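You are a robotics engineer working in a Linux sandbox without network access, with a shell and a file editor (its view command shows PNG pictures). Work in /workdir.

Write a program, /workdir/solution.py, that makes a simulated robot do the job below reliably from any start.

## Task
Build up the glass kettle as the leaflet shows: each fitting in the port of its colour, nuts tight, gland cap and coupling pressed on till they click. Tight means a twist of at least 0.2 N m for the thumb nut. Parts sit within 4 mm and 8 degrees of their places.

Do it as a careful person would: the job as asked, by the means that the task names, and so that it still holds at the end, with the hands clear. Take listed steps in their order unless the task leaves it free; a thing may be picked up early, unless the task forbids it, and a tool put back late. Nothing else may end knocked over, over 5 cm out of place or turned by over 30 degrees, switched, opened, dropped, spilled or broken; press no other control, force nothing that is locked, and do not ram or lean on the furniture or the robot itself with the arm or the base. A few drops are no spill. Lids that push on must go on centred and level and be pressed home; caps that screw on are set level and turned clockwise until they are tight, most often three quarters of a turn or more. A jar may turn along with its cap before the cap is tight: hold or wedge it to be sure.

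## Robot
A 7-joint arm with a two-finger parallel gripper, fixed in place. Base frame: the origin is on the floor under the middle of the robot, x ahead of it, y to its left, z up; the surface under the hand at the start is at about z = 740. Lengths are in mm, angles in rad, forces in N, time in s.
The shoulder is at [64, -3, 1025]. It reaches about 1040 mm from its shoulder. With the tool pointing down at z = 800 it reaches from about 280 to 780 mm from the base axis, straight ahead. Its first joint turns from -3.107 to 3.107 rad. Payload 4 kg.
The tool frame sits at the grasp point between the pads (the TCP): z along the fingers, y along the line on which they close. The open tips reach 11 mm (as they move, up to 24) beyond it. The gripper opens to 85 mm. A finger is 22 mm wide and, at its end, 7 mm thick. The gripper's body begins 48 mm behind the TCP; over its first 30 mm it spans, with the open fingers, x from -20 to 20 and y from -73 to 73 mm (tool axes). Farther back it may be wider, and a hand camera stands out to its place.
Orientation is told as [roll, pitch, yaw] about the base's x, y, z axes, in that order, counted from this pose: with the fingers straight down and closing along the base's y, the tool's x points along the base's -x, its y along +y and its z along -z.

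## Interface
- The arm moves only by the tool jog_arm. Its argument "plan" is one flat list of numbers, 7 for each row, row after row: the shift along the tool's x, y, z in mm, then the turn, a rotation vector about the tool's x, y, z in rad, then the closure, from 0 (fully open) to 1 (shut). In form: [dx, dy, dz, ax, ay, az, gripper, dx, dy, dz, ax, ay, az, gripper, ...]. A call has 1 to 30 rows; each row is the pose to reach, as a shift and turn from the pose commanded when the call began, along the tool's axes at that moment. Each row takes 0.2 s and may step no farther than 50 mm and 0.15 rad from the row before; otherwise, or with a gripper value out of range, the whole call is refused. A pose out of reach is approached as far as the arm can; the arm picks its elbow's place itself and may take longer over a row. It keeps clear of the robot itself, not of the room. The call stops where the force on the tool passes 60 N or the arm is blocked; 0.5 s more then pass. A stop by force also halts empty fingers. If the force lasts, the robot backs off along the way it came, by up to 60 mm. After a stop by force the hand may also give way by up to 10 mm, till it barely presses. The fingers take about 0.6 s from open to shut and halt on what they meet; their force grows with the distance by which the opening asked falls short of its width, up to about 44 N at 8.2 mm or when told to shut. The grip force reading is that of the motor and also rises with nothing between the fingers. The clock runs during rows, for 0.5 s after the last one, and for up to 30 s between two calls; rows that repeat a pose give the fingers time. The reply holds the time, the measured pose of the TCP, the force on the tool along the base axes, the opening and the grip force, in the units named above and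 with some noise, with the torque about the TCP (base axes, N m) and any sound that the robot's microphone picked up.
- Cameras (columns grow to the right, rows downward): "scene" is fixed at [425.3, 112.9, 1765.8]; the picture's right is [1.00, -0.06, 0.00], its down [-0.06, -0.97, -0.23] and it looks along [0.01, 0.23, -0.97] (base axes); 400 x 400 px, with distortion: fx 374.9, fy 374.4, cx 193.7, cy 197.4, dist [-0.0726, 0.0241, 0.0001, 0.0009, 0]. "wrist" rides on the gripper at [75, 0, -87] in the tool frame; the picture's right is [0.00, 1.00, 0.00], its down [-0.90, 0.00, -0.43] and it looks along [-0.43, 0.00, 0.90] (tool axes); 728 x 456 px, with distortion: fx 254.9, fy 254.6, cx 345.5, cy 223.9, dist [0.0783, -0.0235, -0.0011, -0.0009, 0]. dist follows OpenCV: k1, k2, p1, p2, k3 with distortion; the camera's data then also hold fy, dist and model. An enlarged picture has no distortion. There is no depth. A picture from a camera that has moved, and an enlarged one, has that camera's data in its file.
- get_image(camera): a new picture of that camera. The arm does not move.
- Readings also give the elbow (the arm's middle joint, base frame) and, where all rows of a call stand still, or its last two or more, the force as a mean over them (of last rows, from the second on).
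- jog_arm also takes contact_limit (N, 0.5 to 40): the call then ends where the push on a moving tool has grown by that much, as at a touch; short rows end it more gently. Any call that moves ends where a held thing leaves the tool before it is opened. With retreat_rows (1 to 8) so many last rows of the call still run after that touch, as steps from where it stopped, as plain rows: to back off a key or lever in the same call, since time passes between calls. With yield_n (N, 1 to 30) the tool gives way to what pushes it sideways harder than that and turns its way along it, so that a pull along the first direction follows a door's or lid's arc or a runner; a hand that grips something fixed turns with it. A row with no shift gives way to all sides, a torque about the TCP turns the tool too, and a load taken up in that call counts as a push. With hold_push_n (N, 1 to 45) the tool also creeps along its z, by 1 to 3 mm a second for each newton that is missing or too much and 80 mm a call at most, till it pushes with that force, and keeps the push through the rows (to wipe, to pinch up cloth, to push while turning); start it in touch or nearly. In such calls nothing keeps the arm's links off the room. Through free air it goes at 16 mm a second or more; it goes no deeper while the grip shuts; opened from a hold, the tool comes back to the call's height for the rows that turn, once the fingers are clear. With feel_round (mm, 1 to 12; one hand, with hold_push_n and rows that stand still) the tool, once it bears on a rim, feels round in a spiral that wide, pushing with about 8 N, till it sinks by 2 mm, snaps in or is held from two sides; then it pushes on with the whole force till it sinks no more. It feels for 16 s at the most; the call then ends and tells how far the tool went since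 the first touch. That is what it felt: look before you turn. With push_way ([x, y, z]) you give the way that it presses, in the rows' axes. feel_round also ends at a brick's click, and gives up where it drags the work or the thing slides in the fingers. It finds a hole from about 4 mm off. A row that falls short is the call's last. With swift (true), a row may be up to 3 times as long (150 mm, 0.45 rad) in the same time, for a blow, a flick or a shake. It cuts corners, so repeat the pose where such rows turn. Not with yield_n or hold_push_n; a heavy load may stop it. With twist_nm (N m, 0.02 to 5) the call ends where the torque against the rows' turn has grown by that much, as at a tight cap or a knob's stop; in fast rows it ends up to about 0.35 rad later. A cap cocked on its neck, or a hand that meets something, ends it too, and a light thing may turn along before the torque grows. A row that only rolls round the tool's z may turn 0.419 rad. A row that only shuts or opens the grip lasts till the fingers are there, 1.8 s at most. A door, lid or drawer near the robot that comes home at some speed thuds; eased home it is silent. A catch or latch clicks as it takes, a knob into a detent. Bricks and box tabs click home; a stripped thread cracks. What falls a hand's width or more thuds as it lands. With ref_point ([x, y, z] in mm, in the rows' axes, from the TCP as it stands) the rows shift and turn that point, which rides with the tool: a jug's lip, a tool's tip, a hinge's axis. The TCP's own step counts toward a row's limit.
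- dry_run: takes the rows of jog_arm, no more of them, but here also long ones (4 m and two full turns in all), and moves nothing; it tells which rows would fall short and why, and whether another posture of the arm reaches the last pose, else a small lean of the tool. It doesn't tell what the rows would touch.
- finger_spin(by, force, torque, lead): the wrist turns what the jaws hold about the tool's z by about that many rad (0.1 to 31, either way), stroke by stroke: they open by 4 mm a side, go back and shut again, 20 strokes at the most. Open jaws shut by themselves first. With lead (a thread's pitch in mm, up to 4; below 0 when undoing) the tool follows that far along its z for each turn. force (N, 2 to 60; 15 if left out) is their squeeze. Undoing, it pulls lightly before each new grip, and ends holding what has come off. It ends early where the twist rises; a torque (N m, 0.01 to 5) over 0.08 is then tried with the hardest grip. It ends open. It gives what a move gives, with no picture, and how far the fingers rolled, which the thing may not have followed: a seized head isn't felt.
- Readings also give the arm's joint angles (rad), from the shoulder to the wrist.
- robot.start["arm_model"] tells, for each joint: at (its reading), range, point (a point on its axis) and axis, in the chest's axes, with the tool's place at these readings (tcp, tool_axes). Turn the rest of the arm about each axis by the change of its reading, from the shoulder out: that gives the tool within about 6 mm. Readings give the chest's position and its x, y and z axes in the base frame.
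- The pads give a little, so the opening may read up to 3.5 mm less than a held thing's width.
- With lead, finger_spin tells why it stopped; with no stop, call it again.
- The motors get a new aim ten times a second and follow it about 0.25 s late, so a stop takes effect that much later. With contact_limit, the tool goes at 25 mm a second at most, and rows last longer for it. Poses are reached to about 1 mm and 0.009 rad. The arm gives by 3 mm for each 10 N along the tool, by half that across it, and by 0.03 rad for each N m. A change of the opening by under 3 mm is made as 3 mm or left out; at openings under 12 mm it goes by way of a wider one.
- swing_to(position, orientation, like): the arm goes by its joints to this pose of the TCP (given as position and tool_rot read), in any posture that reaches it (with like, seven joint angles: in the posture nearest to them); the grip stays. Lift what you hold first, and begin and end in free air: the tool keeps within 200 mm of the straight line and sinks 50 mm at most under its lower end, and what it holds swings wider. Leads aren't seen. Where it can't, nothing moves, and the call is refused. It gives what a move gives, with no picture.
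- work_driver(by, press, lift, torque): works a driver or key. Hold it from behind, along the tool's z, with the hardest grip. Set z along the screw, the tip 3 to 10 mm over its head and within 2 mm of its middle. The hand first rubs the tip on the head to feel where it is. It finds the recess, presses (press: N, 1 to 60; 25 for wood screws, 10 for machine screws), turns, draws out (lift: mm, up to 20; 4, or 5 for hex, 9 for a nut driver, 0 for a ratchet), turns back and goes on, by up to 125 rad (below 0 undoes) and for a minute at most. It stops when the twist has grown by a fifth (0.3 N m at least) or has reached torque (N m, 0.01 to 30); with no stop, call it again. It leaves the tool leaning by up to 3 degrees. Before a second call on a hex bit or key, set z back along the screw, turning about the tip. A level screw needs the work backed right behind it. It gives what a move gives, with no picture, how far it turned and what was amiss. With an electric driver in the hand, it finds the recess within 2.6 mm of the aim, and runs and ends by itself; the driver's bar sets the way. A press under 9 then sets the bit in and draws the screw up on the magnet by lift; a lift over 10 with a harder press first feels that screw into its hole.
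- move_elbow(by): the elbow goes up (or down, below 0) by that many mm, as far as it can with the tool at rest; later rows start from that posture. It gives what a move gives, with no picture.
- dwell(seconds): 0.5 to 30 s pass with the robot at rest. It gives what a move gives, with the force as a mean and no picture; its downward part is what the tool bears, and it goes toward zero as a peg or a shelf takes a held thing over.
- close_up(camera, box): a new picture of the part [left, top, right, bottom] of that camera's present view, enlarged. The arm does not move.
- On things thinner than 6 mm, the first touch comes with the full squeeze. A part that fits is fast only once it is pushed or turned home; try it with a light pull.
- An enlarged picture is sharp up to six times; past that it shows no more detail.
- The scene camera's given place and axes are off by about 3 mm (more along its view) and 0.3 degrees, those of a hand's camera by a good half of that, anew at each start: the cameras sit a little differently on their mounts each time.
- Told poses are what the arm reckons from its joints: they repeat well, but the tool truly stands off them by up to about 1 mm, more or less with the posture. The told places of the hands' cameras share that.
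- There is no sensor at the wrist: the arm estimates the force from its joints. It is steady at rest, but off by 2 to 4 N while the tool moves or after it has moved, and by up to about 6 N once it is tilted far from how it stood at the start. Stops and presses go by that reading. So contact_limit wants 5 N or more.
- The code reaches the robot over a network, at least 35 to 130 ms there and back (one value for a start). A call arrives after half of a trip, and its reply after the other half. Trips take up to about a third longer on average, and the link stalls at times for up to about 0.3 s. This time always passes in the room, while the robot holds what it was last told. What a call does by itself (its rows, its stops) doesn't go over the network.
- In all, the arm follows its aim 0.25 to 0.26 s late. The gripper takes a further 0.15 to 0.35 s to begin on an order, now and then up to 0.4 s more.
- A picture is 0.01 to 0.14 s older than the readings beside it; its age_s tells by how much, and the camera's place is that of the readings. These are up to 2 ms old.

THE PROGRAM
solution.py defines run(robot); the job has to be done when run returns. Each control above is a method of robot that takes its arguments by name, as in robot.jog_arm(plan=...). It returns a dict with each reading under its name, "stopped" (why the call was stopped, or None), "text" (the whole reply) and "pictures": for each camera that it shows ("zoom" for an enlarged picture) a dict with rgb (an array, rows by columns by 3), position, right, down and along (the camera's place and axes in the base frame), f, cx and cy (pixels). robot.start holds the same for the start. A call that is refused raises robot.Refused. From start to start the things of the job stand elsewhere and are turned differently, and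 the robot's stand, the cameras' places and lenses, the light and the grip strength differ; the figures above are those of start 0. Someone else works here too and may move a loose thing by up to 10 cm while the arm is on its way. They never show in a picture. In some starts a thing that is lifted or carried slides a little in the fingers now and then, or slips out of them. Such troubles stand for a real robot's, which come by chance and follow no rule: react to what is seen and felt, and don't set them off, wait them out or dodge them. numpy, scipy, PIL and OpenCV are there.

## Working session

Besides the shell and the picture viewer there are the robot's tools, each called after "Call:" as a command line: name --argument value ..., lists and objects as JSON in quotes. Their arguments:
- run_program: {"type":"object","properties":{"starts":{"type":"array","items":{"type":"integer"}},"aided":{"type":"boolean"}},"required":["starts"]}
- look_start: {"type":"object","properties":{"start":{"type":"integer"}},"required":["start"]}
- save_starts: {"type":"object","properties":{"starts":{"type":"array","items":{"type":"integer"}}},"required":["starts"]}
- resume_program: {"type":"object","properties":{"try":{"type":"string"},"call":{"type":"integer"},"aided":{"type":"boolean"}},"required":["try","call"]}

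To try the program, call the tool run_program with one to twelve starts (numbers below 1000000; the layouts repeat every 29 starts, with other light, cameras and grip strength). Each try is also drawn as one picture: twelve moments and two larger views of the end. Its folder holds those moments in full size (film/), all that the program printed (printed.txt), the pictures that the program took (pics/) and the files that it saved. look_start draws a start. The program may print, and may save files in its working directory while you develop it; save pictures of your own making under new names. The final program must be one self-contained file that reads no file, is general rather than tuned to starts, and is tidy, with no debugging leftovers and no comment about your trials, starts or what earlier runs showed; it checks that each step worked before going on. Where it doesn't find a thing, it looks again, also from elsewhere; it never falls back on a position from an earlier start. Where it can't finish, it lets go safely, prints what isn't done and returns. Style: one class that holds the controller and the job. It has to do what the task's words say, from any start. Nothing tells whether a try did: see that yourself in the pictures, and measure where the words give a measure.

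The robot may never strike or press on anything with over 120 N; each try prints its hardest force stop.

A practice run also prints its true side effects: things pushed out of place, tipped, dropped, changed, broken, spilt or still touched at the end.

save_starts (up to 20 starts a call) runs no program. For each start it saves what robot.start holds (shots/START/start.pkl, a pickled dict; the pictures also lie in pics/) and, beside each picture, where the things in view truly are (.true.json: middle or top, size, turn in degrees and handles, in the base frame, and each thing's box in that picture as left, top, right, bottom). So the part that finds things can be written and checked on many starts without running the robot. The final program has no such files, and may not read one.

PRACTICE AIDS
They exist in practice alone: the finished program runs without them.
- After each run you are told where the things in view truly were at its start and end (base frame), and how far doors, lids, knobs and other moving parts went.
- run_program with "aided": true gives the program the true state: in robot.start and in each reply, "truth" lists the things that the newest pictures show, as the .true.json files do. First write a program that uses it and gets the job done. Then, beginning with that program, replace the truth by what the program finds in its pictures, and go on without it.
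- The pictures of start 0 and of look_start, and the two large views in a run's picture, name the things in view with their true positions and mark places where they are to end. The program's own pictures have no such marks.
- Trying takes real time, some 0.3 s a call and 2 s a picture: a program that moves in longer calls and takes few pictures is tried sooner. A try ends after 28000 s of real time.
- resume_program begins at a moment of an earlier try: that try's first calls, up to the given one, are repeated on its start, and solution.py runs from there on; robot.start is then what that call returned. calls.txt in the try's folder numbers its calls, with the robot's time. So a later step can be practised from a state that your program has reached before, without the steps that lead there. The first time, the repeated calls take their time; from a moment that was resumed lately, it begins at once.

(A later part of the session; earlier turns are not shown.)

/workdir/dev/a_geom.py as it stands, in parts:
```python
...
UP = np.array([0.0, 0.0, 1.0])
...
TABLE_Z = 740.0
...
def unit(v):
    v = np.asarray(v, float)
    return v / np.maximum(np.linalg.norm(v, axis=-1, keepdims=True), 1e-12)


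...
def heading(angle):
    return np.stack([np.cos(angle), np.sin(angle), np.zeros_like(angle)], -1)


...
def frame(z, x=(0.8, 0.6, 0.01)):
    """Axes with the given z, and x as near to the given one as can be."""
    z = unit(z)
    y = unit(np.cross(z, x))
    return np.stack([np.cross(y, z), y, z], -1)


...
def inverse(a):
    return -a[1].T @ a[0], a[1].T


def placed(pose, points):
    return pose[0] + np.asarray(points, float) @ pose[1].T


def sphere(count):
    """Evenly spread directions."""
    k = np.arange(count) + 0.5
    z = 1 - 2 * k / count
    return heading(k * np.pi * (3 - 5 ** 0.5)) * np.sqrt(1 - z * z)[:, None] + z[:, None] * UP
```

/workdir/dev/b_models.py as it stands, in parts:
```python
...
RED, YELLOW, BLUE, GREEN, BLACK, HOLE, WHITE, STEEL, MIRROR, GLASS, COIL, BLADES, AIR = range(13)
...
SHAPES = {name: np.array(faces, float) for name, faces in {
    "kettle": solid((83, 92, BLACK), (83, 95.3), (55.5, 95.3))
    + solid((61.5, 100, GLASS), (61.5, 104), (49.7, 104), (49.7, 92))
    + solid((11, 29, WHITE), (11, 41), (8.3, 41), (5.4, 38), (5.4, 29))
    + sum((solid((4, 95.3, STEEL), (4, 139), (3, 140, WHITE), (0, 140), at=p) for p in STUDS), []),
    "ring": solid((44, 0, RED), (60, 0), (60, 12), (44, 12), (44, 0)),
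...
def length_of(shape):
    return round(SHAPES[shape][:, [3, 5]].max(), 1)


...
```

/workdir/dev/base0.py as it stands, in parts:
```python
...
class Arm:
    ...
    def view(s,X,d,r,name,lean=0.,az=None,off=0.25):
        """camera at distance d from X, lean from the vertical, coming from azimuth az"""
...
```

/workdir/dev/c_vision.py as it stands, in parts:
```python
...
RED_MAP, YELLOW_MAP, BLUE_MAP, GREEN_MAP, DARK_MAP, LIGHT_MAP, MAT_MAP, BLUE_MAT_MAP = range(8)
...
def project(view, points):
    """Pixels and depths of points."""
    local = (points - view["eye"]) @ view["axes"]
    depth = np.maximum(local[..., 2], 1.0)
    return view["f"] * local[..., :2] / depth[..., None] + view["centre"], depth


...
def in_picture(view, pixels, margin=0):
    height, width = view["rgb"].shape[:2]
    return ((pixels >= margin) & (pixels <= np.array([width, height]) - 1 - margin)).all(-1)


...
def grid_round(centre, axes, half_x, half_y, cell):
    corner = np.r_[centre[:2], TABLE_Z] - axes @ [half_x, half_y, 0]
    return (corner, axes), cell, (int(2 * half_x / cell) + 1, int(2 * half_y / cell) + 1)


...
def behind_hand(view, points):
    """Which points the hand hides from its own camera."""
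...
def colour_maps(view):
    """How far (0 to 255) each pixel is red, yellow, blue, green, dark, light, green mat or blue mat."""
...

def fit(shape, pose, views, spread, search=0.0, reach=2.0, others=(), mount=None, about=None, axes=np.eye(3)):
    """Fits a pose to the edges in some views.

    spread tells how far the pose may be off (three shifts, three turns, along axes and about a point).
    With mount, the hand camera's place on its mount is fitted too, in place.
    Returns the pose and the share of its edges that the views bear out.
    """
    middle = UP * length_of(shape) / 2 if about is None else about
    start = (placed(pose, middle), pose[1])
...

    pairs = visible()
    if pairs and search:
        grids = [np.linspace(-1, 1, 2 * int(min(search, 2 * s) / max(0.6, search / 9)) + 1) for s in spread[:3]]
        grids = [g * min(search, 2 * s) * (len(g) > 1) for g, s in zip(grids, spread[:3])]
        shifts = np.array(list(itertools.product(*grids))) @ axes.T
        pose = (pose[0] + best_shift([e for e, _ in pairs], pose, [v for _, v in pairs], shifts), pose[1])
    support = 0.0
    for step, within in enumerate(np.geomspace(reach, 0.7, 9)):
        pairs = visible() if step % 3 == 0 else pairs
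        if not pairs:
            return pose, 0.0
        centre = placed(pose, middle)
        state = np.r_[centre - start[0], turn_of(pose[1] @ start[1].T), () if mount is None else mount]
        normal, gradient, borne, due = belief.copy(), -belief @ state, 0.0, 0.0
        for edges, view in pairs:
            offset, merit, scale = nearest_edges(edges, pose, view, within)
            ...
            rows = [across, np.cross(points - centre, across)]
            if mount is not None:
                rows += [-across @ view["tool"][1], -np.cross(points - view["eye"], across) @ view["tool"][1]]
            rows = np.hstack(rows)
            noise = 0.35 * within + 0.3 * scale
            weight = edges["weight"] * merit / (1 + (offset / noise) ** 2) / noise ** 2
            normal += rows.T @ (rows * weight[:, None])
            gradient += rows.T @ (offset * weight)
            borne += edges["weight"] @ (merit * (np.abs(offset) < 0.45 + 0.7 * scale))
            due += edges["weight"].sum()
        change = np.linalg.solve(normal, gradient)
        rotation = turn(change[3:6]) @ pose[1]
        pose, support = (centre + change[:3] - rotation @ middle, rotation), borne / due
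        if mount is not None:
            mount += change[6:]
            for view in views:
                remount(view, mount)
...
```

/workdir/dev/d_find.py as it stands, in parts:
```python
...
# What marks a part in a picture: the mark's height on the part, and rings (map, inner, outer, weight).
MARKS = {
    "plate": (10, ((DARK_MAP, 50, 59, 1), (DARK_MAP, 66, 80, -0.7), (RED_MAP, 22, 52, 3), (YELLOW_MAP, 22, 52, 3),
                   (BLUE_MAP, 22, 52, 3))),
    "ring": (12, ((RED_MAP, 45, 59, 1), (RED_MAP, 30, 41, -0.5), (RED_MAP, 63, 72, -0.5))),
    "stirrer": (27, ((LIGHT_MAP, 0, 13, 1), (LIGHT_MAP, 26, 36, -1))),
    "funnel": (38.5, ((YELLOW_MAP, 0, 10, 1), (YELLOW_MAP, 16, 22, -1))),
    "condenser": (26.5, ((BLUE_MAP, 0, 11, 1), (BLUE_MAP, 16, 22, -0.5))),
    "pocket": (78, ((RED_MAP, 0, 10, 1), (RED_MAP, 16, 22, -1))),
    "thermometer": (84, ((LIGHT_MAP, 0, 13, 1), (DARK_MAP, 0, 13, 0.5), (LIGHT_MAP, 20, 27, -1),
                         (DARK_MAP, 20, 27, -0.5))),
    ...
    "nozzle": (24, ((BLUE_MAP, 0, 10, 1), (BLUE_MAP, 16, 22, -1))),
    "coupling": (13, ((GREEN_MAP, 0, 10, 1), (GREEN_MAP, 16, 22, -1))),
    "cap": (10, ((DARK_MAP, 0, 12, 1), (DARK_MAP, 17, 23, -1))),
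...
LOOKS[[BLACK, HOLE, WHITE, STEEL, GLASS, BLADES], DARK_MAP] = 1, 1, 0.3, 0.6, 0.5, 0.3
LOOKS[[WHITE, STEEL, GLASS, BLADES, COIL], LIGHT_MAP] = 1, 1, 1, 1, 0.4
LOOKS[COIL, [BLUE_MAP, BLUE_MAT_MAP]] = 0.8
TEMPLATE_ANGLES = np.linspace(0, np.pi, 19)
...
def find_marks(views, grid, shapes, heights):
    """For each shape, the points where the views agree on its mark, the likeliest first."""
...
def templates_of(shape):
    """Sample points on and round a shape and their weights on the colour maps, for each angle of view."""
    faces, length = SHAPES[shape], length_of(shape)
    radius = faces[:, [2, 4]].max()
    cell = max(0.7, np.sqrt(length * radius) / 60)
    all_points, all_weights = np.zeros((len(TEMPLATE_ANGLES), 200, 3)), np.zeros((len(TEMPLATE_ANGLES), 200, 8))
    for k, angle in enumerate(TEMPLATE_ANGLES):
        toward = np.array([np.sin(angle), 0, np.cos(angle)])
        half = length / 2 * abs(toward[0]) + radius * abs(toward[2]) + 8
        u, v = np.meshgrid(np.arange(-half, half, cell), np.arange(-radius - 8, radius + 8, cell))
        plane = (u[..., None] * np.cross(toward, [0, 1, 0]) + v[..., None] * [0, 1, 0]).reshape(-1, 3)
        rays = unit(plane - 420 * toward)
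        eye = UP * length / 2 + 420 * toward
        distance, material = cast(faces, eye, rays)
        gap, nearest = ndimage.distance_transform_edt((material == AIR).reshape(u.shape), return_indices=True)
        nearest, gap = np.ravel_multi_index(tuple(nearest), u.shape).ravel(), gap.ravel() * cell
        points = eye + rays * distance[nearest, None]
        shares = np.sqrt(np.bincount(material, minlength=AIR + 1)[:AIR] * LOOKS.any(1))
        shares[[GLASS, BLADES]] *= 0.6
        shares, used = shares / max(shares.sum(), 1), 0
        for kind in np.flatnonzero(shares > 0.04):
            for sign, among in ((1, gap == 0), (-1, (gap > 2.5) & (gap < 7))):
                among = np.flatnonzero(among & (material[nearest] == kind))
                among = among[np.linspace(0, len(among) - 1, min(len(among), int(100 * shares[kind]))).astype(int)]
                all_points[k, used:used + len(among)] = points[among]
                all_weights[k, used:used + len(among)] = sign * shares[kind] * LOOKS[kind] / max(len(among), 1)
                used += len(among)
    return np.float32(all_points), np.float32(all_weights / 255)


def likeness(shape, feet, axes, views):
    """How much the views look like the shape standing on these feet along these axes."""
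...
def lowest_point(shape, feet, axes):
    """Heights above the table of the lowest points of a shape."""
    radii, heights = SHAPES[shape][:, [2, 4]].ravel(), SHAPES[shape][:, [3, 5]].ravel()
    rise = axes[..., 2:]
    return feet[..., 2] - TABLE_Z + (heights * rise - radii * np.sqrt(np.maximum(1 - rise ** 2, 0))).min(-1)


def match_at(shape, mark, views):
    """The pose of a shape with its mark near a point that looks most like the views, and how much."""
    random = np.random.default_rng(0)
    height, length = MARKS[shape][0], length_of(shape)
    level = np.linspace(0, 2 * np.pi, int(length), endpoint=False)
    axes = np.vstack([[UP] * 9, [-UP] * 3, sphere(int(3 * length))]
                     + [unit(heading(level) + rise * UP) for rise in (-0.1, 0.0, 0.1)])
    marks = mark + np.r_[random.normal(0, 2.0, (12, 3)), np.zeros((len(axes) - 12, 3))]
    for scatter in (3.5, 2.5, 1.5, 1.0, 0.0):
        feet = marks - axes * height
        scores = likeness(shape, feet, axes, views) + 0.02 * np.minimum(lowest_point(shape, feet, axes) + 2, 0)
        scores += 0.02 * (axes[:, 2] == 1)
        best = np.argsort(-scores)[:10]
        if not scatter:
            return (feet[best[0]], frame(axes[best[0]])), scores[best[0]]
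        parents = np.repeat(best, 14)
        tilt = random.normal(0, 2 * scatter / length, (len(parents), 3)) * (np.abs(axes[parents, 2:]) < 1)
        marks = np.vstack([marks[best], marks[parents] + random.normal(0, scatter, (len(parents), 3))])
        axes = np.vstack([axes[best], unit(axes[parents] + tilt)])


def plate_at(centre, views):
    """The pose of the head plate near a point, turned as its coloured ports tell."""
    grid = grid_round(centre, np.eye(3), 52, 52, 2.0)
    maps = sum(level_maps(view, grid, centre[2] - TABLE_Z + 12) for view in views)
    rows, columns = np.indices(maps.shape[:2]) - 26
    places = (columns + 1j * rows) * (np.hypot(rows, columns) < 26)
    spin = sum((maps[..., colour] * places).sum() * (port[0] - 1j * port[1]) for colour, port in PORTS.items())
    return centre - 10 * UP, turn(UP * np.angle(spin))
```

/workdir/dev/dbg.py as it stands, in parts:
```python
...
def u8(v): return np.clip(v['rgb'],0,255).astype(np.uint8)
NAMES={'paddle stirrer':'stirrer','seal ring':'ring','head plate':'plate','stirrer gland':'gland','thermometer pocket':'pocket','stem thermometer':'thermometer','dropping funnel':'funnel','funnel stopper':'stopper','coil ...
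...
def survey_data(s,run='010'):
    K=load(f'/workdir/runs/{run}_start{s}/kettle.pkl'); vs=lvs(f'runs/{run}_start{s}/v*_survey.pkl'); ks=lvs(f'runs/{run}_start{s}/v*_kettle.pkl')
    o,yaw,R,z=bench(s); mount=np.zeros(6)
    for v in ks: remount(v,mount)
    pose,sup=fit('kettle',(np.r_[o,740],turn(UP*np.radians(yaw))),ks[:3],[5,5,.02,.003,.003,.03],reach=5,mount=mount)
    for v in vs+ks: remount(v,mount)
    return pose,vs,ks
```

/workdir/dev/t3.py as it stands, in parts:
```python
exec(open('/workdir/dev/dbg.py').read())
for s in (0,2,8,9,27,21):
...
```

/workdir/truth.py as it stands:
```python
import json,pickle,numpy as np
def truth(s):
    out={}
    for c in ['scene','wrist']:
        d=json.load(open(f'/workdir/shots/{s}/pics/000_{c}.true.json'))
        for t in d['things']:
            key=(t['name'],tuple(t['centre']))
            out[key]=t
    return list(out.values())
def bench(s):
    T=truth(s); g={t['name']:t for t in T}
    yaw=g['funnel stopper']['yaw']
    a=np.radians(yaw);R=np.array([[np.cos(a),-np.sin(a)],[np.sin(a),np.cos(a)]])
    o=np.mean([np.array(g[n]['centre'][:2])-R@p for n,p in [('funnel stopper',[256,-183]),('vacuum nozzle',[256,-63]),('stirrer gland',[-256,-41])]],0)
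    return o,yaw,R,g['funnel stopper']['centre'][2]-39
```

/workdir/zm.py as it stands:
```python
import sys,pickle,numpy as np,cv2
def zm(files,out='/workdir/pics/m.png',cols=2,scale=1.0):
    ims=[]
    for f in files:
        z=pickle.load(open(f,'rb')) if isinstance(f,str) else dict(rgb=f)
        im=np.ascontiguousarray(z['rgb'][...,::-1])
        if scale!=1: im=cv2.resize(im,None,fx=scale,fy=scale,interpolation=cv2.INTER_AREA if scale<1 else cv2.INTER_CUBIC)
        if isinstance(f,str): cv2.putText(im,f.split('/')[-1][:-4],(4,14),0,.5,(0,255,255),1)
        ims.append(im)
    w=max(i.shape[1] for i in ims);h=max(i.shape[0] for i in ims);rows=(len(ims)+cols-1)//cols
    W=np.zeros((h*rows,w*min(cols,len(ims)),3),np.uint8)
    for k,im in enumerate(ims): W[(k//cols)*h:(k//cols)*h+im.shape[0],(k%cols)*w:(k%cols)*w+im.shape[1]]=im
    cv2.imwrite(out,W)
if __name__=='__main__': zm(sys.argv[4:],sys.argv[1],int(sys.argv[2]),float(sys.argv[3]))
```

```bash
cd /workdir && python3 - <<'E'
s=open('dev/d_find.py').read()
s=s.replace('''    "condenser": (26.5, ((BLUE_MAP, 0, 11, 1), (BLUE_MAP, 16, 22, -0.5))),
''','''    "condenser": (66, ((BLUE_MAP, 0, 11, 1), (BLUE_MAT_MAP, 0, 11, 1), (BLUE_MAP, 18, 26, -1),
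                       (BLUE_MAT_MAP, 18, 26, -1))),
''')
s=s.replace('''    marks = mark + np.r_[random.normal(0, 2.0, (12, 3)), np.zeros((len(axes) - 12, 3))]
''','''    marks = mark + np.r_[random.normal(0, 2.0, (12, 3)), np.zeros((len(axes) - 12, 3))]
    if shape == "condenser":
        marks, axes = np.vstack([marks + shift * axes for shift in (-24, -12, 0, 12, 24)]), np.tile(axes, (5, 1))
''')
s+='''def middle_of(shape, pose):
    return placed(pose, UP * length_of(shape) / 2)


def depth_in(shape, pose, points):
    """How deep points lie within a shape's outer surface; below zero outside of it."""
    local = placed(inverse(pose), points)[..., None, :]
    x, y, r0, h0, r1, h1, _ = SHAPES[shape].T
    height = np.clip(local[..., 2], np.minimum(h0, h1), np.maximum(h0, h1))
    share = (height - h0) / (h1 - h0)
    radius = np.where(np.abs(h1 - h0) < 0.1, np.maximum(r0, r1), r0 + share * (r1 - r0))
    across = np.hypot(local[..., 0] - x, local[..., 1] - y)
    depth = np.where(shape == "ring", 8 - np.abs(across - 52), radius - across)
    outside = np.hypot(np.minimum(depth, 0), local[..., 2] - height)
    return np.where(outside > 0, -outside, depth).max(-1)


def views_of(point, views, kettle, count):
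    """The views that show a point best."""
    def shows(view):
        way = point + np.linspace(0.02, 0.4, 12)[:, None] * (view["eye"] - point)
        hidden = (np.hypot(*(way - kettle[0])[:, :2].T) < 83) & (np.abs(way[:, 2] - kettle[0][2] - 60) < 45)
        return (in_picture(view, project(view, point)[0], 12) and not behind_hand(view, point[None])[0]
                and (not hidden.any() or np.hypot(*(point - kettle[0])[:2]) < 60))

    return sorted(filter(shows, views), key=lambda view: np.linalg.norm(view["eye"] - point) / view["f"]
                  / unit(view["eye"] - point)[2])[:count]


def sightings(shape, marks, views, kettle, known):
    """Poses near the marks that the views bear out as this shape, each with its merit, the best first."""
    for other, pose in known:
        marks = marks[depth_in(other, pose, marks) < -3]
    matches = []
    for mark in marks[:2 if shape in ("plate", "ring") else 10]:
        chosen = views_of(mark, views, kettle, 4)
        if len(chosen) >= 2:
            if shape in ("plate", "ring"):
                pose = plate_at(mark, chosen) if shape == "plate" else (mark - 6 * UP, np.eye(3))
                matches.append((0.5, (pose[0] * [1, 1, 0] + TABLE_Z * UP, pose[1]), chosen))
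            else:
                matches.append(match_at(shape, mark, chosen)[::-1] + (chosen,))
    found = []
    for score, pose, chosen in sorted(matches, key=lambda match: -match[0])[:6 if shape in ("nut", "gland") else 3]:
        tilt = 0.01 if abs(pose[1][2, 2]) == 1 and shape != "ring" else 0.04
        pose, support = fit(shape, pose, chosen, [3, 3, 3, tilt, tilt, 0.06], search=4, reach=3, finest=1.3, others=known)
        found.append((score, support, pose))
    return sorted(found, key=lambda entry: -entry[0] - entry[1])


'''
open('dev/d_find.py','w').write(s)
s=open('dev/c_vision.py').read()
s=s.replace("search=0.0, reach=2.0, others=(), mount=None, about=None, axes=np.eye(3)):","search=0.0, reach=2.0, finest=0.7, others=(), mount=None, about=None,\n        axes=np.eye(3)):").replace("np.geomspace(reach, 0.7, 9)","np.geomspace(reach, finest, 9)").replace("(np.abs(offset) < 0.45 + 0.7 * scale)","(np.abs(offset) < 0.65 * finest + 0.7 * scale)")
open('dev/c_vision.py','w').write(s)
E
cat > dev/t4.py <<'E'
exec(open('/workdir/dev/dbg.py').read())
def err(n,pose,T):
    c=middle_of(n,pose)+(pose[1]@[0,11,0] if n=='plate' else 0)
    return min((np.linalg.norm(c-t['centre']),abs(np.degrees(np.arccos(pose[1][2,2]))-t['tilt'])) for t in T if NAMES.get(t['name'])==n)
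for s in map(int,sys.argv[1:]):
    kp,vs,ks=survey_data(s); t=time.time(); T=truth(s)
    grid=grid_round(placed(kp,[0,-10,0]),kp[1],420,300,2.5)
    marks=find_marks(vs,grid,list(MARKS),np.arange(6,140,6.))
    known=[('kettle',kp)]; out=[]
    for n in MARKS:
        f=sightings(n,marks[n],vs,kp,known); c=3 if n=='nut' else 1
        es=[err(n,x[2],T) for x in f]
        good=[k for k,e in enumerate(es) if e[0]<7 and e[1]<8]; bad=[k for k,e in enumerate(es) if e[0]>25]
        out.append('%s%s %s|%s'%('' if good[:c]==list(range(c)) else '!!',n[:5],','.join('%.2f+%.2f(%.0f,%.0f)'%(*f[k][:2],*es[k]) for k in (good[:c] or [int(np.argmin([e[0] for e in es]))])),'%.2f+%.2f'%f[bad[0]][:2] if bad else ''))
        known+=[(n,f[k][2]) for k in good[:c]]
    print(s,'%.0fs'%(time.time()-t),'; '.join(out).replace('0.','.'),flush=True)
E
export OMP_NUM_THREADS=1 OPENBLAS_NUM_THREADS=1; python3 dev/t4.py 0 2 3 4 8 9 > /tmp/a.txt & python3 dev/t4.py 13 17 19 21 22 27 > /tmp/b.txt; wait; cat /tmp/a.txt /tmp/b.txt
```

```text
0 13s plate .50+.74(1,0)|.50+.20; ring .50+.87(1,1)|.50+.09; stirr .72+.60(3,2)|.53+.20; funne .62+.64(1,0)|.38+.15; conde .38+.44(7,0)|.27+.25; pocke .86+.68(1,2)|.35+.34; therm .85+.65(1,2)|.57+.41; stopp .86+.83(1,0)|.56+.39; nozzl .74+.74(2,0)|.47+.38; coupl .81+.84(0,0)|.66+.32; !!cap .88+.50(1,118)|.68+.51; !!nut .88+.84(1,0)|.62+.35; !!gland .47+.37(11,31)|.54+.36
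2 13s plate .50+.70(2,0)|.50+.20; ring .50+.87(1,1)|.50+.12; !!stirr .53+.11(412,90)|.54+.13; funne .59+.54(1,0)|.39+.17; conde .38+.46(3,0)|.29+.18; pocke .85+.70(2,1)|.38+.25; therm .82+.52(1,1)|.71+.42; stopp .86+.80(1,0)|.76+.33; nozzl .74+.70(1,0)|.59+.34; coupl .90+.82(1,0)|.67+.31; !!cap .81+.41(4,117)|.62+.39; !!nut .63+.50(1,0)|.64+.35; !!gland .47+.39(8,33)|.55+.34
3 13s plate .50+.75(1,0)|.50+.20; ring .50+.84(1,1)|.50+.10; stirr .65+.47(4,1)|.57+.08; funne .72+.56(2,1)|.39+.15; conde .41+.60(3,0)|.28+.22; pocke .85+.67(1,0)|.36+.39; therm .73+.46(2,5)|.57+.34; stopp .87+.80(1,6)|.73+.38; nozzl .72+.68(1,0)|.56+.36; coupl .91+.66(0,1)|.72+.37; cap .88+.46(1,0)|.75+.41; !!nut .89+.82(1,0)|.65+.24; !!gland .46+.39(9,28)|.49+.34
4 13s plate .50+.79(1,0)|.50+.22; ring .50+.88(1,0)|.50+.07; !!stirr .58+.09(297,87)|.60+.23; funne .70+.71(2,0)|.44+.51; conde .40+.67(4,0)|.30+.29; pocke .84+.69(3,2)|.40+.32; therm .76+.68(1,3)|.57+.40; stopp .88+.87(1,0)|.78+.41; nozzl .76+.79(1,0)|.58+.35; coupl .92+.83(1,0)|.76+.35; !!cap .79+.33(8,109)|.71+.52; !!nut .92+.90(1,0),.92+.84(1,0)|.60+.36; !!gland .48+.51(9,26)|.56+.37
8 13s plate .50+.67(3,0)|.50+.21; ring .50+.86(2,0)|.50+.09; stirr .70+.49(2,3)|.61+.24; !!funne .36+.23(16,12)|.37+.14; conde .47+.48(4,0)|.28+.25; !!pocke .60+.57(22,28)|.42+.34; !!therm .60+.29(415,95)|.67+.51; stopp .88+.86(1,0)|.79+.33; nozzl .76+.77(3,0)|.59+.31; coupl .92+.83(2,0)|.74+.33; !!cap .91+.57(2,125)|.70+.29; !!nut .92+.89(2,0),.88+.76(2,0)|.58+.30; !!gland .44+.44(9,27)|.70+.33
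9 13s plate .50+.74(2,0)|.50+.09; ring .50+.82(1,0)|.50+.09; stirr .57+.54(5,2)|.55+.34; funne .69+.71(2,1)|.41+.21; conde .45+.64(5,0)|.29+.21; pocke .83+.80(2,0)|.42+.37; therm .72+.67(1,2)|.66+.26; stopp .90+.88(2,0)|.77+.36; nozzl .77+.84(2,0)|.56+.36; coupl .83+.82(2,0)|.74+.34; cap .89+.73(2,0)|.77+.58; !!nut .95+.91(1,0)|.65+.49; !!gland .46+.44(8,32)|.47+.42
13 13s plate .50+.50(1,0)|.50+.17; ring .50+.67(2,1)|.50+.10; stirr .73+.44(3,1)|.61+.33; funne .64+.47(1,0)|.40+.15; conde .42+.62(5,0)|.27+.16; pocke .72+.47(4,2)|.43+.30; therm .86+.45(2,0)|.68+.25; stopp .84+.56(2,0)|.77+.36; nozzl .72+.60(3,0)|.50+.24; coupl .91+.70(1,0)|.73+.34; !!cap .78+.37(5,101)|.80+.46; !!nut .81+.66(2,0)|.58+.36; !!gland .38+.33(7,33)|.45+.26
17 13s plate .50+.81(0,0)|.50+.10; ring .50+.79(0,0)|.50+.08; stirr .74+.55(5,3)|.57+.13; funne .65+.78(1,1)|.48+.54; conde .58+.69(4,0)|.30+.28; pocke .86+.79(1,2)|.37+.32; therm .68+.70(1,3)|.67+.40; stopp .90+.89(0,0)|.68+.33; nozzl .77+.87(1,0)|.57+.24; coupl .76+.88(1,0)|.69+.33; !!cap .87+.53(0,126)|.64+.44; !!nut .97+.90(1,5),.94+.86(1,0)|.61+.42; !!gland .52+.55(9,25)|.47+.54
19 12s plate .50+.79(1,0)|.50+.20; ring .50+.92(1,1)|.50+.07; stirr .71+.49(5,3)|.55+.25; funne .61+.73(1,0)|.39+.21; !!conde .31+.29(35,0)|.31+.29; pocke .82+.74(3,1)|.40+.43; therm .67+.64(2,3)|.67+.42; stopp .89+.90(1,0)|.79+.38; nozzl .75+.84(2,0)|.58+.33; coupl .93+.88(1,0)|.74+.39; !!cap .90+.59(1,130)|.70+.61; !!nut .95+.92(1,0),.92+.89(1,0)|.65+.40; !!gland .51+.52(10,25)|.62+.46
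21 14s plate .50+.81(1,0)|.50+.14; ring .50+.91(2,0)|.50+.10; !!stirr .68+.50(7,0)|.54+.30; funne .68+.73(1,0)|.38+.16; conde .36+.61(3,0)|.29+.31; pocke .69+.68(4,4)|.37+.32; therm .78+.79(2,1)|.67+.52; stopp .90+.89(1,0)|.68+.36; nozzl .74+.84(1,0)|.56+.31; coupl .95+.85(1,0)|.69+.35; !!cap .90+.54(2,129)|.86+.53; !!nut .94+.91(1,0)|.66+.34; !!gland .49+.54(10,25)|.49+.42
22 12s plate .50+.79(1,0)|.50+.19; ring .50+.84(1,0)|.50+.09; stirr .81+.60(2,3)|.57+.09; funne .70+.76(2,0)|.41+.17; conde .41+.61(3,0)|.29+.20; !!pocke .62+.55(16,23)|.42+.36; therm .81+.62(3,3)|.58+.29; stopp .90+.90(2,0)|.82+.47; nozzl .78+.84(2,0)|.57+.32; coupl .94+.92(2,0)|.73+.43; !!cap .88+.55(2,66)|.72+.38; !!nut .94+.91(3,8),.92+.85(1,0)|.51+.60; !!gland .47+.28(223,44)|.58+.43
27 13s plate .50+.75(1,0)|.50+.20; ring .50+.89(0,1)|.50+.12; stirr .75+.52(4,1)|.57+.10; funne .45+.54(1,1)|.40+.18; conde .40+.49(3,3)|.30+.25; pocke .85+.75(1,2)|.41+.34; therm .76+.63(2,1)|.56+.32; stopp .88+.86(1,0)|.51+.32; nozzl .75+.77(1,0)|.60+.26; coupl .95+.89(1,0)|.67+.32; !!cap .89+.50(1,120)|.63+.47; !!nut .93+.85(1,0),.87+.88(2,0)|.63+.44; !!gland .51+.40(7,31)|.51+.37
```

```bash
cd /workdir && python3 - <<'E'
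s=open('dev/d_find.py').read()
a=s.index('def match_at'); b=s.index('def plate_at')
s=s[:a]+'''def match_at(shape, mark, views, stance):
    """How much the views look like a shape with its mark near a point, at best, and at what pose.

    stance is 1 for upright, -1 for upside down and 0 for lying or leaning.
    """
    random = np.random.default_rng(0)
    height, length = MARKS[shape][0], length_of(shape)
    if stance:
        axes = np.tile(stance * UP, (40, 1))
        marks = mark + random.normal(0, 1, axes.shape) * [2, 2, 6]
    else:
        level = heading(np.linspace(0, 2 * np.pi, int(length), endpoint=False))
        axes = unit(np.vstack([level + rise * UP for rise in (-0.1, 0.0, 0.1)] + [sphere(int(3 * length))]))
        axes = axes[np.abs(axes[:, 2]) < (0.95 if length > 80 else 0.35)]
        marks = mark + 0 * axes
    if shape == "condenser":
        marks, axes = np.vstack([marks + shift * axes for shift in (-24, -12, 0, 12, 24)]), np.tile(axes, (5, 1))
    for scatter in (3.5, 2.5, 1.5, 1.0, 0.0):
        feet = marks - axes * height
        lowest = lowest_point(shape, feet, axes)
        scores = (likeness(shape, feet, axes, views) + 0.02 * np.minimum(lowest + 2, 0)
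                  - 0.003 * np.clip(lowest - 2, 0, 10 if stance > 0 else 40))
        best = np.argsort(-scores)[:8]
        if not scatter:
            return scores[best[0]], (feet[best[0]], frame(axes[best[0]]))
        parents = np.repeat(best, 12)
        tilt = random.normal(0, scatter / max(length / 2, 40), (len(parents), 3)) * (stance == 0)
        marks = np.vstack([marks[best], marks[parents] + random.normal(0, scatter, (len(parents), 3))])
        axes = np.vstack([axes[best], unit(axes[parents] + tilt)])


'''+s[b:]
a=s.index('def sightings')
s=s[:a]+'''def sightings(shape, marks, views, kettle, known):
    """Poses near the marks that the views bear out as this shape, each with its merit, the best first."""
    for other, pose in known:
        marks = marks[depth_in(other, pose, marks) < -3]
    matches = []
    for mark in marks[:{"plate": 2, "ring": 2, "stirrer": 20, "thermometer": 20}.get(shape, 12)]:
        chosen = views_of(mark, views, kettle, 4)
        if len(chosen) < 2:
            continue
        if shape in ("plate", "ring"):
            pose = plate_at(mark, chosen) if shape == "plate" else (mark, np.eye(3))
            matches.append((0.5, (pose[0] * [1, 1, 0] + TABLE_Z * UP, pose[1]), chosen, 1))
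        else:
            matches += [(*match_at(shape, mark, chosen, stance), chosen, stance) for stance in (1, 0, -1)]
    found = []
    for stance, count in ((1, 6 if shape in ("nut", "gland") else 3), (0, 3), (-1, 2)):
        for score, pose, chosen, _ in sorted((m for m in matches if m[3] == stance), key=lambda m: -m[0])[:count]:
            tilt = 0.01 if stance and shape != "ring" else 0.04
            pose, support = fit(shape, pose, chosen, [3, 3, 3, tilt, tilt, 0.06], search=4, reach=3, finest=1.3,
                                others=known)
            found.append((score + 0.12 * (stance > 0), support, pose))
    found.sort(key=lambda entry: -entry[0] - entry[1])
    return [entry for k, entry in enumerate(found)
            if all(np.linalg.norm(middle_of(shape, entry[2]) - middle_of(shape, better[2])) > 15 for better in found[:k])]


'''
order=['plate','ring','coupling','stopper','nozzle','nut','funnel','pocket','condenser','stirrer','thermometer','cap','gland']
import re
a=s.index('MARKS = {')+10; b=s.index('}\nLOOKS')
items=re.split(r'(?m)^(?=    ")',s[a:b])[1:]
items.sort(key=lambda t:order.index(t.split('"')[1]))
s=s[:a]+''.join(items)+s[b:]
open('dev/d_find.py','w').write(s)
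E
export OMP_NUM_THREADS=1 OPENBLAS_NUM_THREADS=1; python3 dev/t4.py 0 2 3 4 8 9 > /tmp/a.txt & python3 dev/t4.py 13 17 19 21 22 27 > /tmp/b.txt; wait; cat /tmp/a.txt /tmp/b.txt | sed 's/plate.*nozzl[^;]*;//'
```

```text
0 23s  nut .99+.88(0,0),.98+.88(1,0),.98+.84(1,0)|.71+.32; funne .62+.63(1,0)|.26+.23; pocke .87+.71(1,1)|.34+.30; conde .47+.62(4,0)|.25+.21; stirr .72+.60(3,2)|.59+.43; therm .84+.66(1,2)|.82+.39; cap .94+.59(1,0)|.69+.51; gland .38+.60(0,0)|.44+.37
2 22s  nut .96+.85(1,0),.88+.70(1,0),.73+.49(1,0)|.58+.50; funne .59+.54(1,1)|.34+.11; pocke .85+.66(2,1)|.38+.28; conde .48+.47(3,0)|.28+.22; !!stirr .40+.30(83,90)|.52+.23; therm .81+.53(1,1)|.81+.37; cap .88+.54(3,0)|.54+.42; gland .38+.60(1,0)|.47+.32
3 22s  nut 1.00+.82(1,0),.95+.81(2,0),.95+.69(1,0)|.63+.32; funne .73+.56(2,1)|.43+.13; pocke .84+.70(1,1)|.34+.49; conde .51+.60(3,0)|.27+.18; stirr .66+.45(4,1)|.55+.41; therm .73+.56(3,2)|.79+.34; cap .98+.46(1,0)|.78+.49; !!gland .54+.24(162,0)|.41+.39
4 22s  nut 1.01+.90(1,0),1.03+.84(1,0),1.00+.87(2,0)|.60+.53; funne .70+.72(2,0)|.44+.48; pocke .84+.69(3,1)|.40+.31; !!conde .33+.24(5,13)|.31+.23; stirr .56+.48(2,3)|.55+.25; therm .78+.67(1,3)|.86+.34; cap .76+.48(3,0)|.63+.56; gland .41+.68(1,0)|.57+.20
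8 22s  nut 1.01+.89(2,0),.98+.76(2,0),.97+.76(3,0)|.62+.17; funne .55+.64(2,0)|.30+.14; pocke .63+.76(3,1)|.39+.36; conde .57+.49(4,0)|.25+.24; stirr .70+.48(2,2)|.57+.27; !!therm .46+.29(407,101)|.74+.25; cap .86+.65(2,0)|.58+.44; !!gland .44+.29(96,0)|.52+.46
9 23s  nut 1.04+.91(1,0),.99+.89(2,0),.98+.88(2,0)|.59+.59; funne .69+.71(2,1)|.27+.15; pocke .83+.80(2,0)|.41+.34; conde .55+.64(5,0)|.28+.30; stirr .57+.52(5,2)|.56+.34; therm .72+.66(1,2)|.88+.25; cap .99+.73(2,0)|.80+.50; !!gland .55+.23(165,0)|.55+.23
13 21s  nut .91+.61(2,0),.84+.59(2,0),.83+.47(1,0)|.68+.24; funne .64+.47(1,0)|.34+.07; pocke .72+.47(5,2)|.45+.32; conde .52+.61(5,0)|.20+.21; stirr .73+.45(2,1)|.64+.11; therm .85+.43(3,1)|.88+.25; cap .83+.47(5,0)|.74+.48; !!gland .34+.44(1,0)|.54+.26
17 22s  nut 1.04+.90(1,0),1.04+.86(1,0),.99+.89(0,0)|.61+.64; funne .64+.78(1,1)|.48+.50; pocke .85+.78(1,1)|.38+.33; !!conde .45+.27(7,24)|.27+.29; !!stirr .75+.50(8,0)|.55+.23; therm .68+.68(1,2)|.77+.39; cap .93+.66(1,0)|.57+.41; gland .41+.69(1,0)|.55+.54
19 20s  nut 1.05+.92(1,0),1.02+.90(1,0),1.01+.89(1,0)|.61+.59; funne .61+.73(1,0)|.40+.17; pocke .82+.74(3,2)|.45+.32; conde .42+.52(4,0)|.24+.24; stirr .70+.44(3,1)|.58+.28; therm .68+.64(1,3)|.76+.40; cap .91+.63(1,0)|.66+.49; !!gland .43+.24(133,0)|.45+.33
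21 22s  nut 1.05+.91(1,0),1.01+.92(1,0),.92+.89(1,0)|.61+.62; funne .68+.73(1,0)|.33+.14; pocke .69+.71(2,1)|.40+.39; conde .46+.61(3,0)|.27+.37; stirr .68+.54(2,1)|.46+.58; therm .87+.78(2,1)|.79+.46; cap .90+.66(2,0)|.78+.48; !!gland .47+.33(135,58)|.47+.33
22 22s  nut 1.01+.92(2,0),1.01+.85(1,0),.97+.85(3,0)|.58+.59; funne .70+.76(2,0)|.33+.14; pocke .68+.84(1,1)|.43+.36; conde .49+.61(3,0)|.26+.22; stirr .80+.61(2,3)|.65+.11; therm .80+.64(3,3)|.67+.26; cap .89+.64(1,0)|.62+.42; gland .40+.69(1,0)|.64+.38
27 23s  nut 1.03+.91(2,0),1.04+.85(1,0),.97+.88(2,0)|.61+.55; funne .45+.56(1,2)|.28+.27; pocke .85+.76(1,2)|.37+.29; conde .38+.60(4,0)|.29+.21; stirr .75+.51(4,1)|.59+.35; therm .76+.62(2,1)|.89+.32; cap .85+.58(1,0)|.60+.44; gland .41+.66(1,0)|.48+.37
```

```bash
cd /workdir && cat > dev/t5.py <<'E'
exec(open('/workdir/dev/dbg.py').read())
ims=[]
PAL=np.array([(255,0,0),(255,255,0),(0,0,255),(0,255,0),(0,0,0),(255,255,255),(60,110,60),(90,130,190)],float)
for a in sys.argv[1:]:
    s,n=a.split(':'); s=int(s)
    kp,vs,ks=survey_data(s); T=[t for t in truth(s) if NAMES.get(t['name'])==n][0]; c=np.array(T['centre'],float)
    grid=grid_round(placed(kp,[0,-10,0]),kp[1],420,300,2.5)
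    m=find_marks(vs,grid,[n],np.arange(6,140,6.))[n]; d=np.linalg.norm(m-c,axis=1); near=np.flatnonzero(d<length_of(n)/2+5)[:5]
    ch=views_of(c,vs,kp,4); print(a,T['tilt'],len(ch),[(int(k),(m[k]-c).round().tolist()) for k in near])
    for k in range(3):
        v=ch[min(k,len(ch)-1)]; px,dd=project(v,c); h=(length_of(n)/2+25)*v['f']/dd; kk=125/h; M=np.array([[kk,0,125-kk*px[0]],[0,kk,125-kk*px[1]]])
        ims+=[cv2.warpAffine(u8(v),M,(250,250)),cv2.warpAffine((colour_maps(v)/255.@PAL).astype(np.uint8),M,(250,250))]
zm(ims,cols=6)
E
python3 dev/t5.py 2:stirrer 8:thermometer 4:condenser 17:condenser 3:gland 9:gland
```

```text
2:stirrer 90 4 [(7, [9.0, 78.0, -10.0]), (13, [8.0, -22.0, -4.0]), (25, [21.0, -57.0, 14.0]), (33, [59.0, 30.0, 26.0]), (39, [69.0, 15.0, -16.0])]
8:thermometer 79 4 [(11, [-35.0, 20.0, 15.0]), (36, [18.0, -43.0, -3.0]), (79, [16.0, -38.0, 27.0]), (424, [-9.0, 5.0, 3.0])]
4:condenser 90 4 [(3, [17.0, -33.0, 7.0]), (161, [25.0, -3.0, 1.0]), (171, [-8.0, 31.0, 1.0]), (201, [1.0, 4.0, 49.0])]
17:condenser 81 4 [(3, [-29.0, -20.0, -10.0]), (25, [21.0, 15.0, 20.0]), (241, [8.0, -22.0, 62.0])]
3:gland 0 4 [(5, [1.0, -2.0, 19.0]), (250, [22.0, -13.0, 1.0])]
9:gland 0 4 [(4, [-1.0, 2.0, 20.0]), (166, [26.0, -7.0, -4.0])]
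```

View /workdir/pics/m.png

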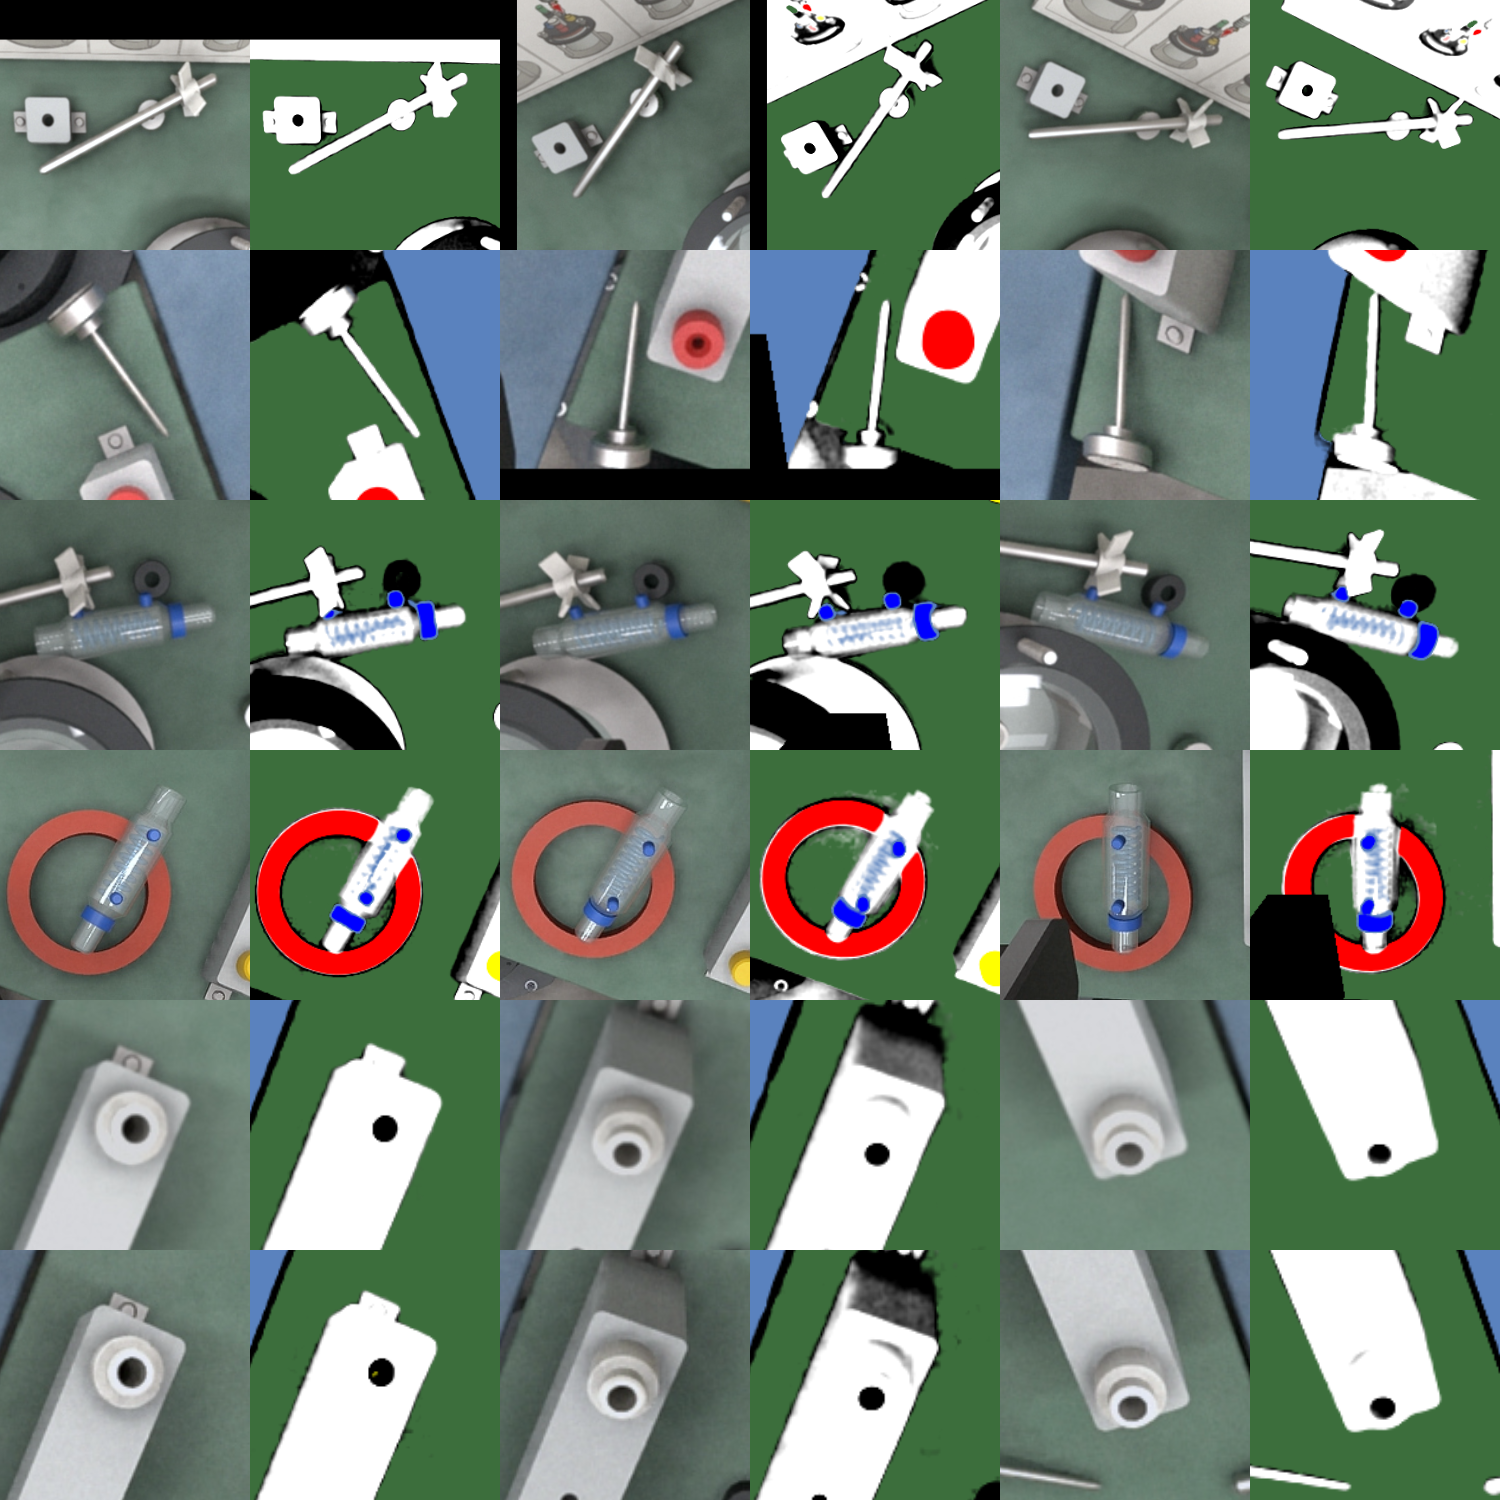

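```bash
cd /workdir && python3 - <<'E'
s=open('dev/d_find.py').read()
s=s.replace('''    if shape == "condenser":
        marks, axes = np.vstack([marks + shift * axes for shift in (-24, -12, 0, 12, 24)]), np.tile(axes, (5, 1))
''','''        marks[:, 2] -= np.clip(lowest_point(shape, marks - axes * height, axes) - 3, -15, 15) * (np.abs(axes[:, 2]) < 0.3)
    shifts = {"condenser": (-26, -13, 0, 13, 26), "stirrer": (-14, 0, 14)}.get(shape, (0,))
    marks, axes = np.vstack([marks + shift * axes for shift in shifts]), np.tile(axes, (len(shifts), 1))
''').replace('"condenser": (66,','"condenser": (52,')
s=s.replace("        shares[[GLASS, BLADES]] *= 0.6\n","        shares[[GLASS, BLADES, HOLE]] *= 0.6, 0.6, 2\n")
s=s.replace("LOOKS[COIL, [BLUE_MAP, BLUE_MAT_MAP]] = 0.8","LOOKS[COIL, [BLUE_MAP, BLUE_MAT_MAP]] = 1").replace("= 1, 1, 1, 1, 0.4","= 1, 1, 1, 1, 0.7")
s=s.replace("((1, 6 if shape","((1, 7 if shape")
open('dev/d_find.py','w').write(s)
E
export OMP_NUM_THREADS=1 OPENBLAS_NUM_THREADS=1; python3 dev/t4.py 0 2 3 4 8 9 > /tmp/a.txt & python3 dev/t4.py 13 17 19 21 22 27 > /tmp/b.txt; wait; cat /tmp/a.txt /tmp/b.txt | sed 's/plate.*nozzl[^;]*;//; s/nut[^;]*;//'
```

```text
0 23s   funne .61+.63(1,0)|.26+.23; pocke .87+.69(3,2)|.32+.27; conde .54+.62(4,0)|.31+.23; stirr .71+.59(3,2)|.63+.30; therm .84+.65(1,2)|.82+.39; cap .87+.60(1,0)|.79+.40; gland .42+.60(0,0)|.39+.39
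2 22s   funne .59+.52(1,1)|.34+.11; pocke .85+.67(2,0)|.38+.26; conde .51+.47(3,0)|.33+.20; !!stirr .44+.25(80,90)|.63+.11; therm .81+.53(1,1)|.81+.37; cap .86+.54(3,0)|.60+.40; gland .47+.59(1,0)|.45+.30
3 23s   funne .72+.56(2,0)|.43+.13; pocke .84+.66(1,0)|.34+.49; conde .59+.59(3,0)|.32+.21; stirr .66+.45(4,1)|.59+.23; therm .73+.56(4,2)|.79+.34; cap .94+.46(1,0)|.83+.49; gland .48+.53(1,0)|.57+.22
4 23s   funne .70+.72(2,0)|.44+.51; pocke .84+.69(2,1)|.41+.31; conde .53+.67(4,0)|.37+.26; !!stirr .56+.51(10,5)|.56+.38; therm .79+.68(1,3)|.86+.34; !!cap .78+.42(5,86)|.67+.49; gland .50+.68(1,0)|.56+.35
8 23s   funne .55+.65(2,0)|.30+.14; pocke .54+.76(3,1)|.26+.45; conde .64+.48(4,0)|.28+.30; stirr .70+.51(2,3)|.61+.34; !!therm .46+.29(407,101)|.74+.25; cap .77+.65(2,0)|.58+.45; gland .46+.59(2,1)|.48+.34
9 23s   funne .68+.71(2,0)|.36+.09; pocke .83+.79(2,1)|.36+.29; conde .60+.64(5,0)|.36+.27; stirr .57+.53(5,2)|.65+.10; therm .71+.66(1,2)|.88+.25; cap .93+.73(2,0)|.86+.53; gland .52+.68(2,0)|.61+.24
13 22s   funne .64+.46(1,0)|.34+.07; pocke .72+.50(4,0)|.43+.32; conde .60+.61(5,0)|.25+.24; stirr .74+.43(2,1)|.59+.40; therm .86+.45(2,0)|.88+.25; !!cap .82+.44(4,99)|.80+.47; gland .41+.44(1,0)|.58+.24
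17 23s   funne .62+.79(1,1)|.48+.60; pocke .85+.79(1,2)|.37+.33; conde .71+.70(4,1)|.31+.29; stirr .74+.51(4,4)|.40+.53; therm .69+.68(1,3)|.77+.39; cap .86+.66(1,0)|.64+.36; gland .51+.69(1,0)|.65+.54
19 21s   funne .61+.73(1,0)|.40+.17; pocke .82+.75(1,1)|.37+.28; conde .48+.52(4,0)|.45+.31; !!stirr .71+.49(5,3)|.59+.63; therm .69+.64(2,3)|.76+.40; cap .79+.63(1,0)|.69+.55; gland .53+.71(1,0)|.55+.43
21 24s   funne .68+.73(1,0)|.33+.14; pocke .67+.74(1,2)|.36+.29; conde .54+.61(3,0)|.30+.28; stirr .69+.51(5,2)|.46+.57; therm .87+.78(2,1)|.79+.46; cap .76+.66(2,0)|.83+.52; gland .53+.69(1,0)|.56+.35
22 23s   funne .70+.76(2,0)|.33+.14; pocke .60+.84(1,1)|.23+.47; conde .58+.61(3,0)|.31+.26; stirr .81+.61(2,3)|.65+.11; therm .82+.62(3,3)|.67+.26; cap .75+.64(1,0)|.68+.41; gland .48+.69(1,0)|.53+.37
27 23s   funne .45+.55(1,1)|.28+.27; pocke .85+.76(1,1)|.38+.24; conde .49+.60(4,0)|.39+.25; stirr .76+.53(4,1)|.56+.29; therm .76+.63(2,1)|.89+.32; cap .74+.58(1,0)|.65+.50; gland .50+.66(1,0)|.48+.39
```

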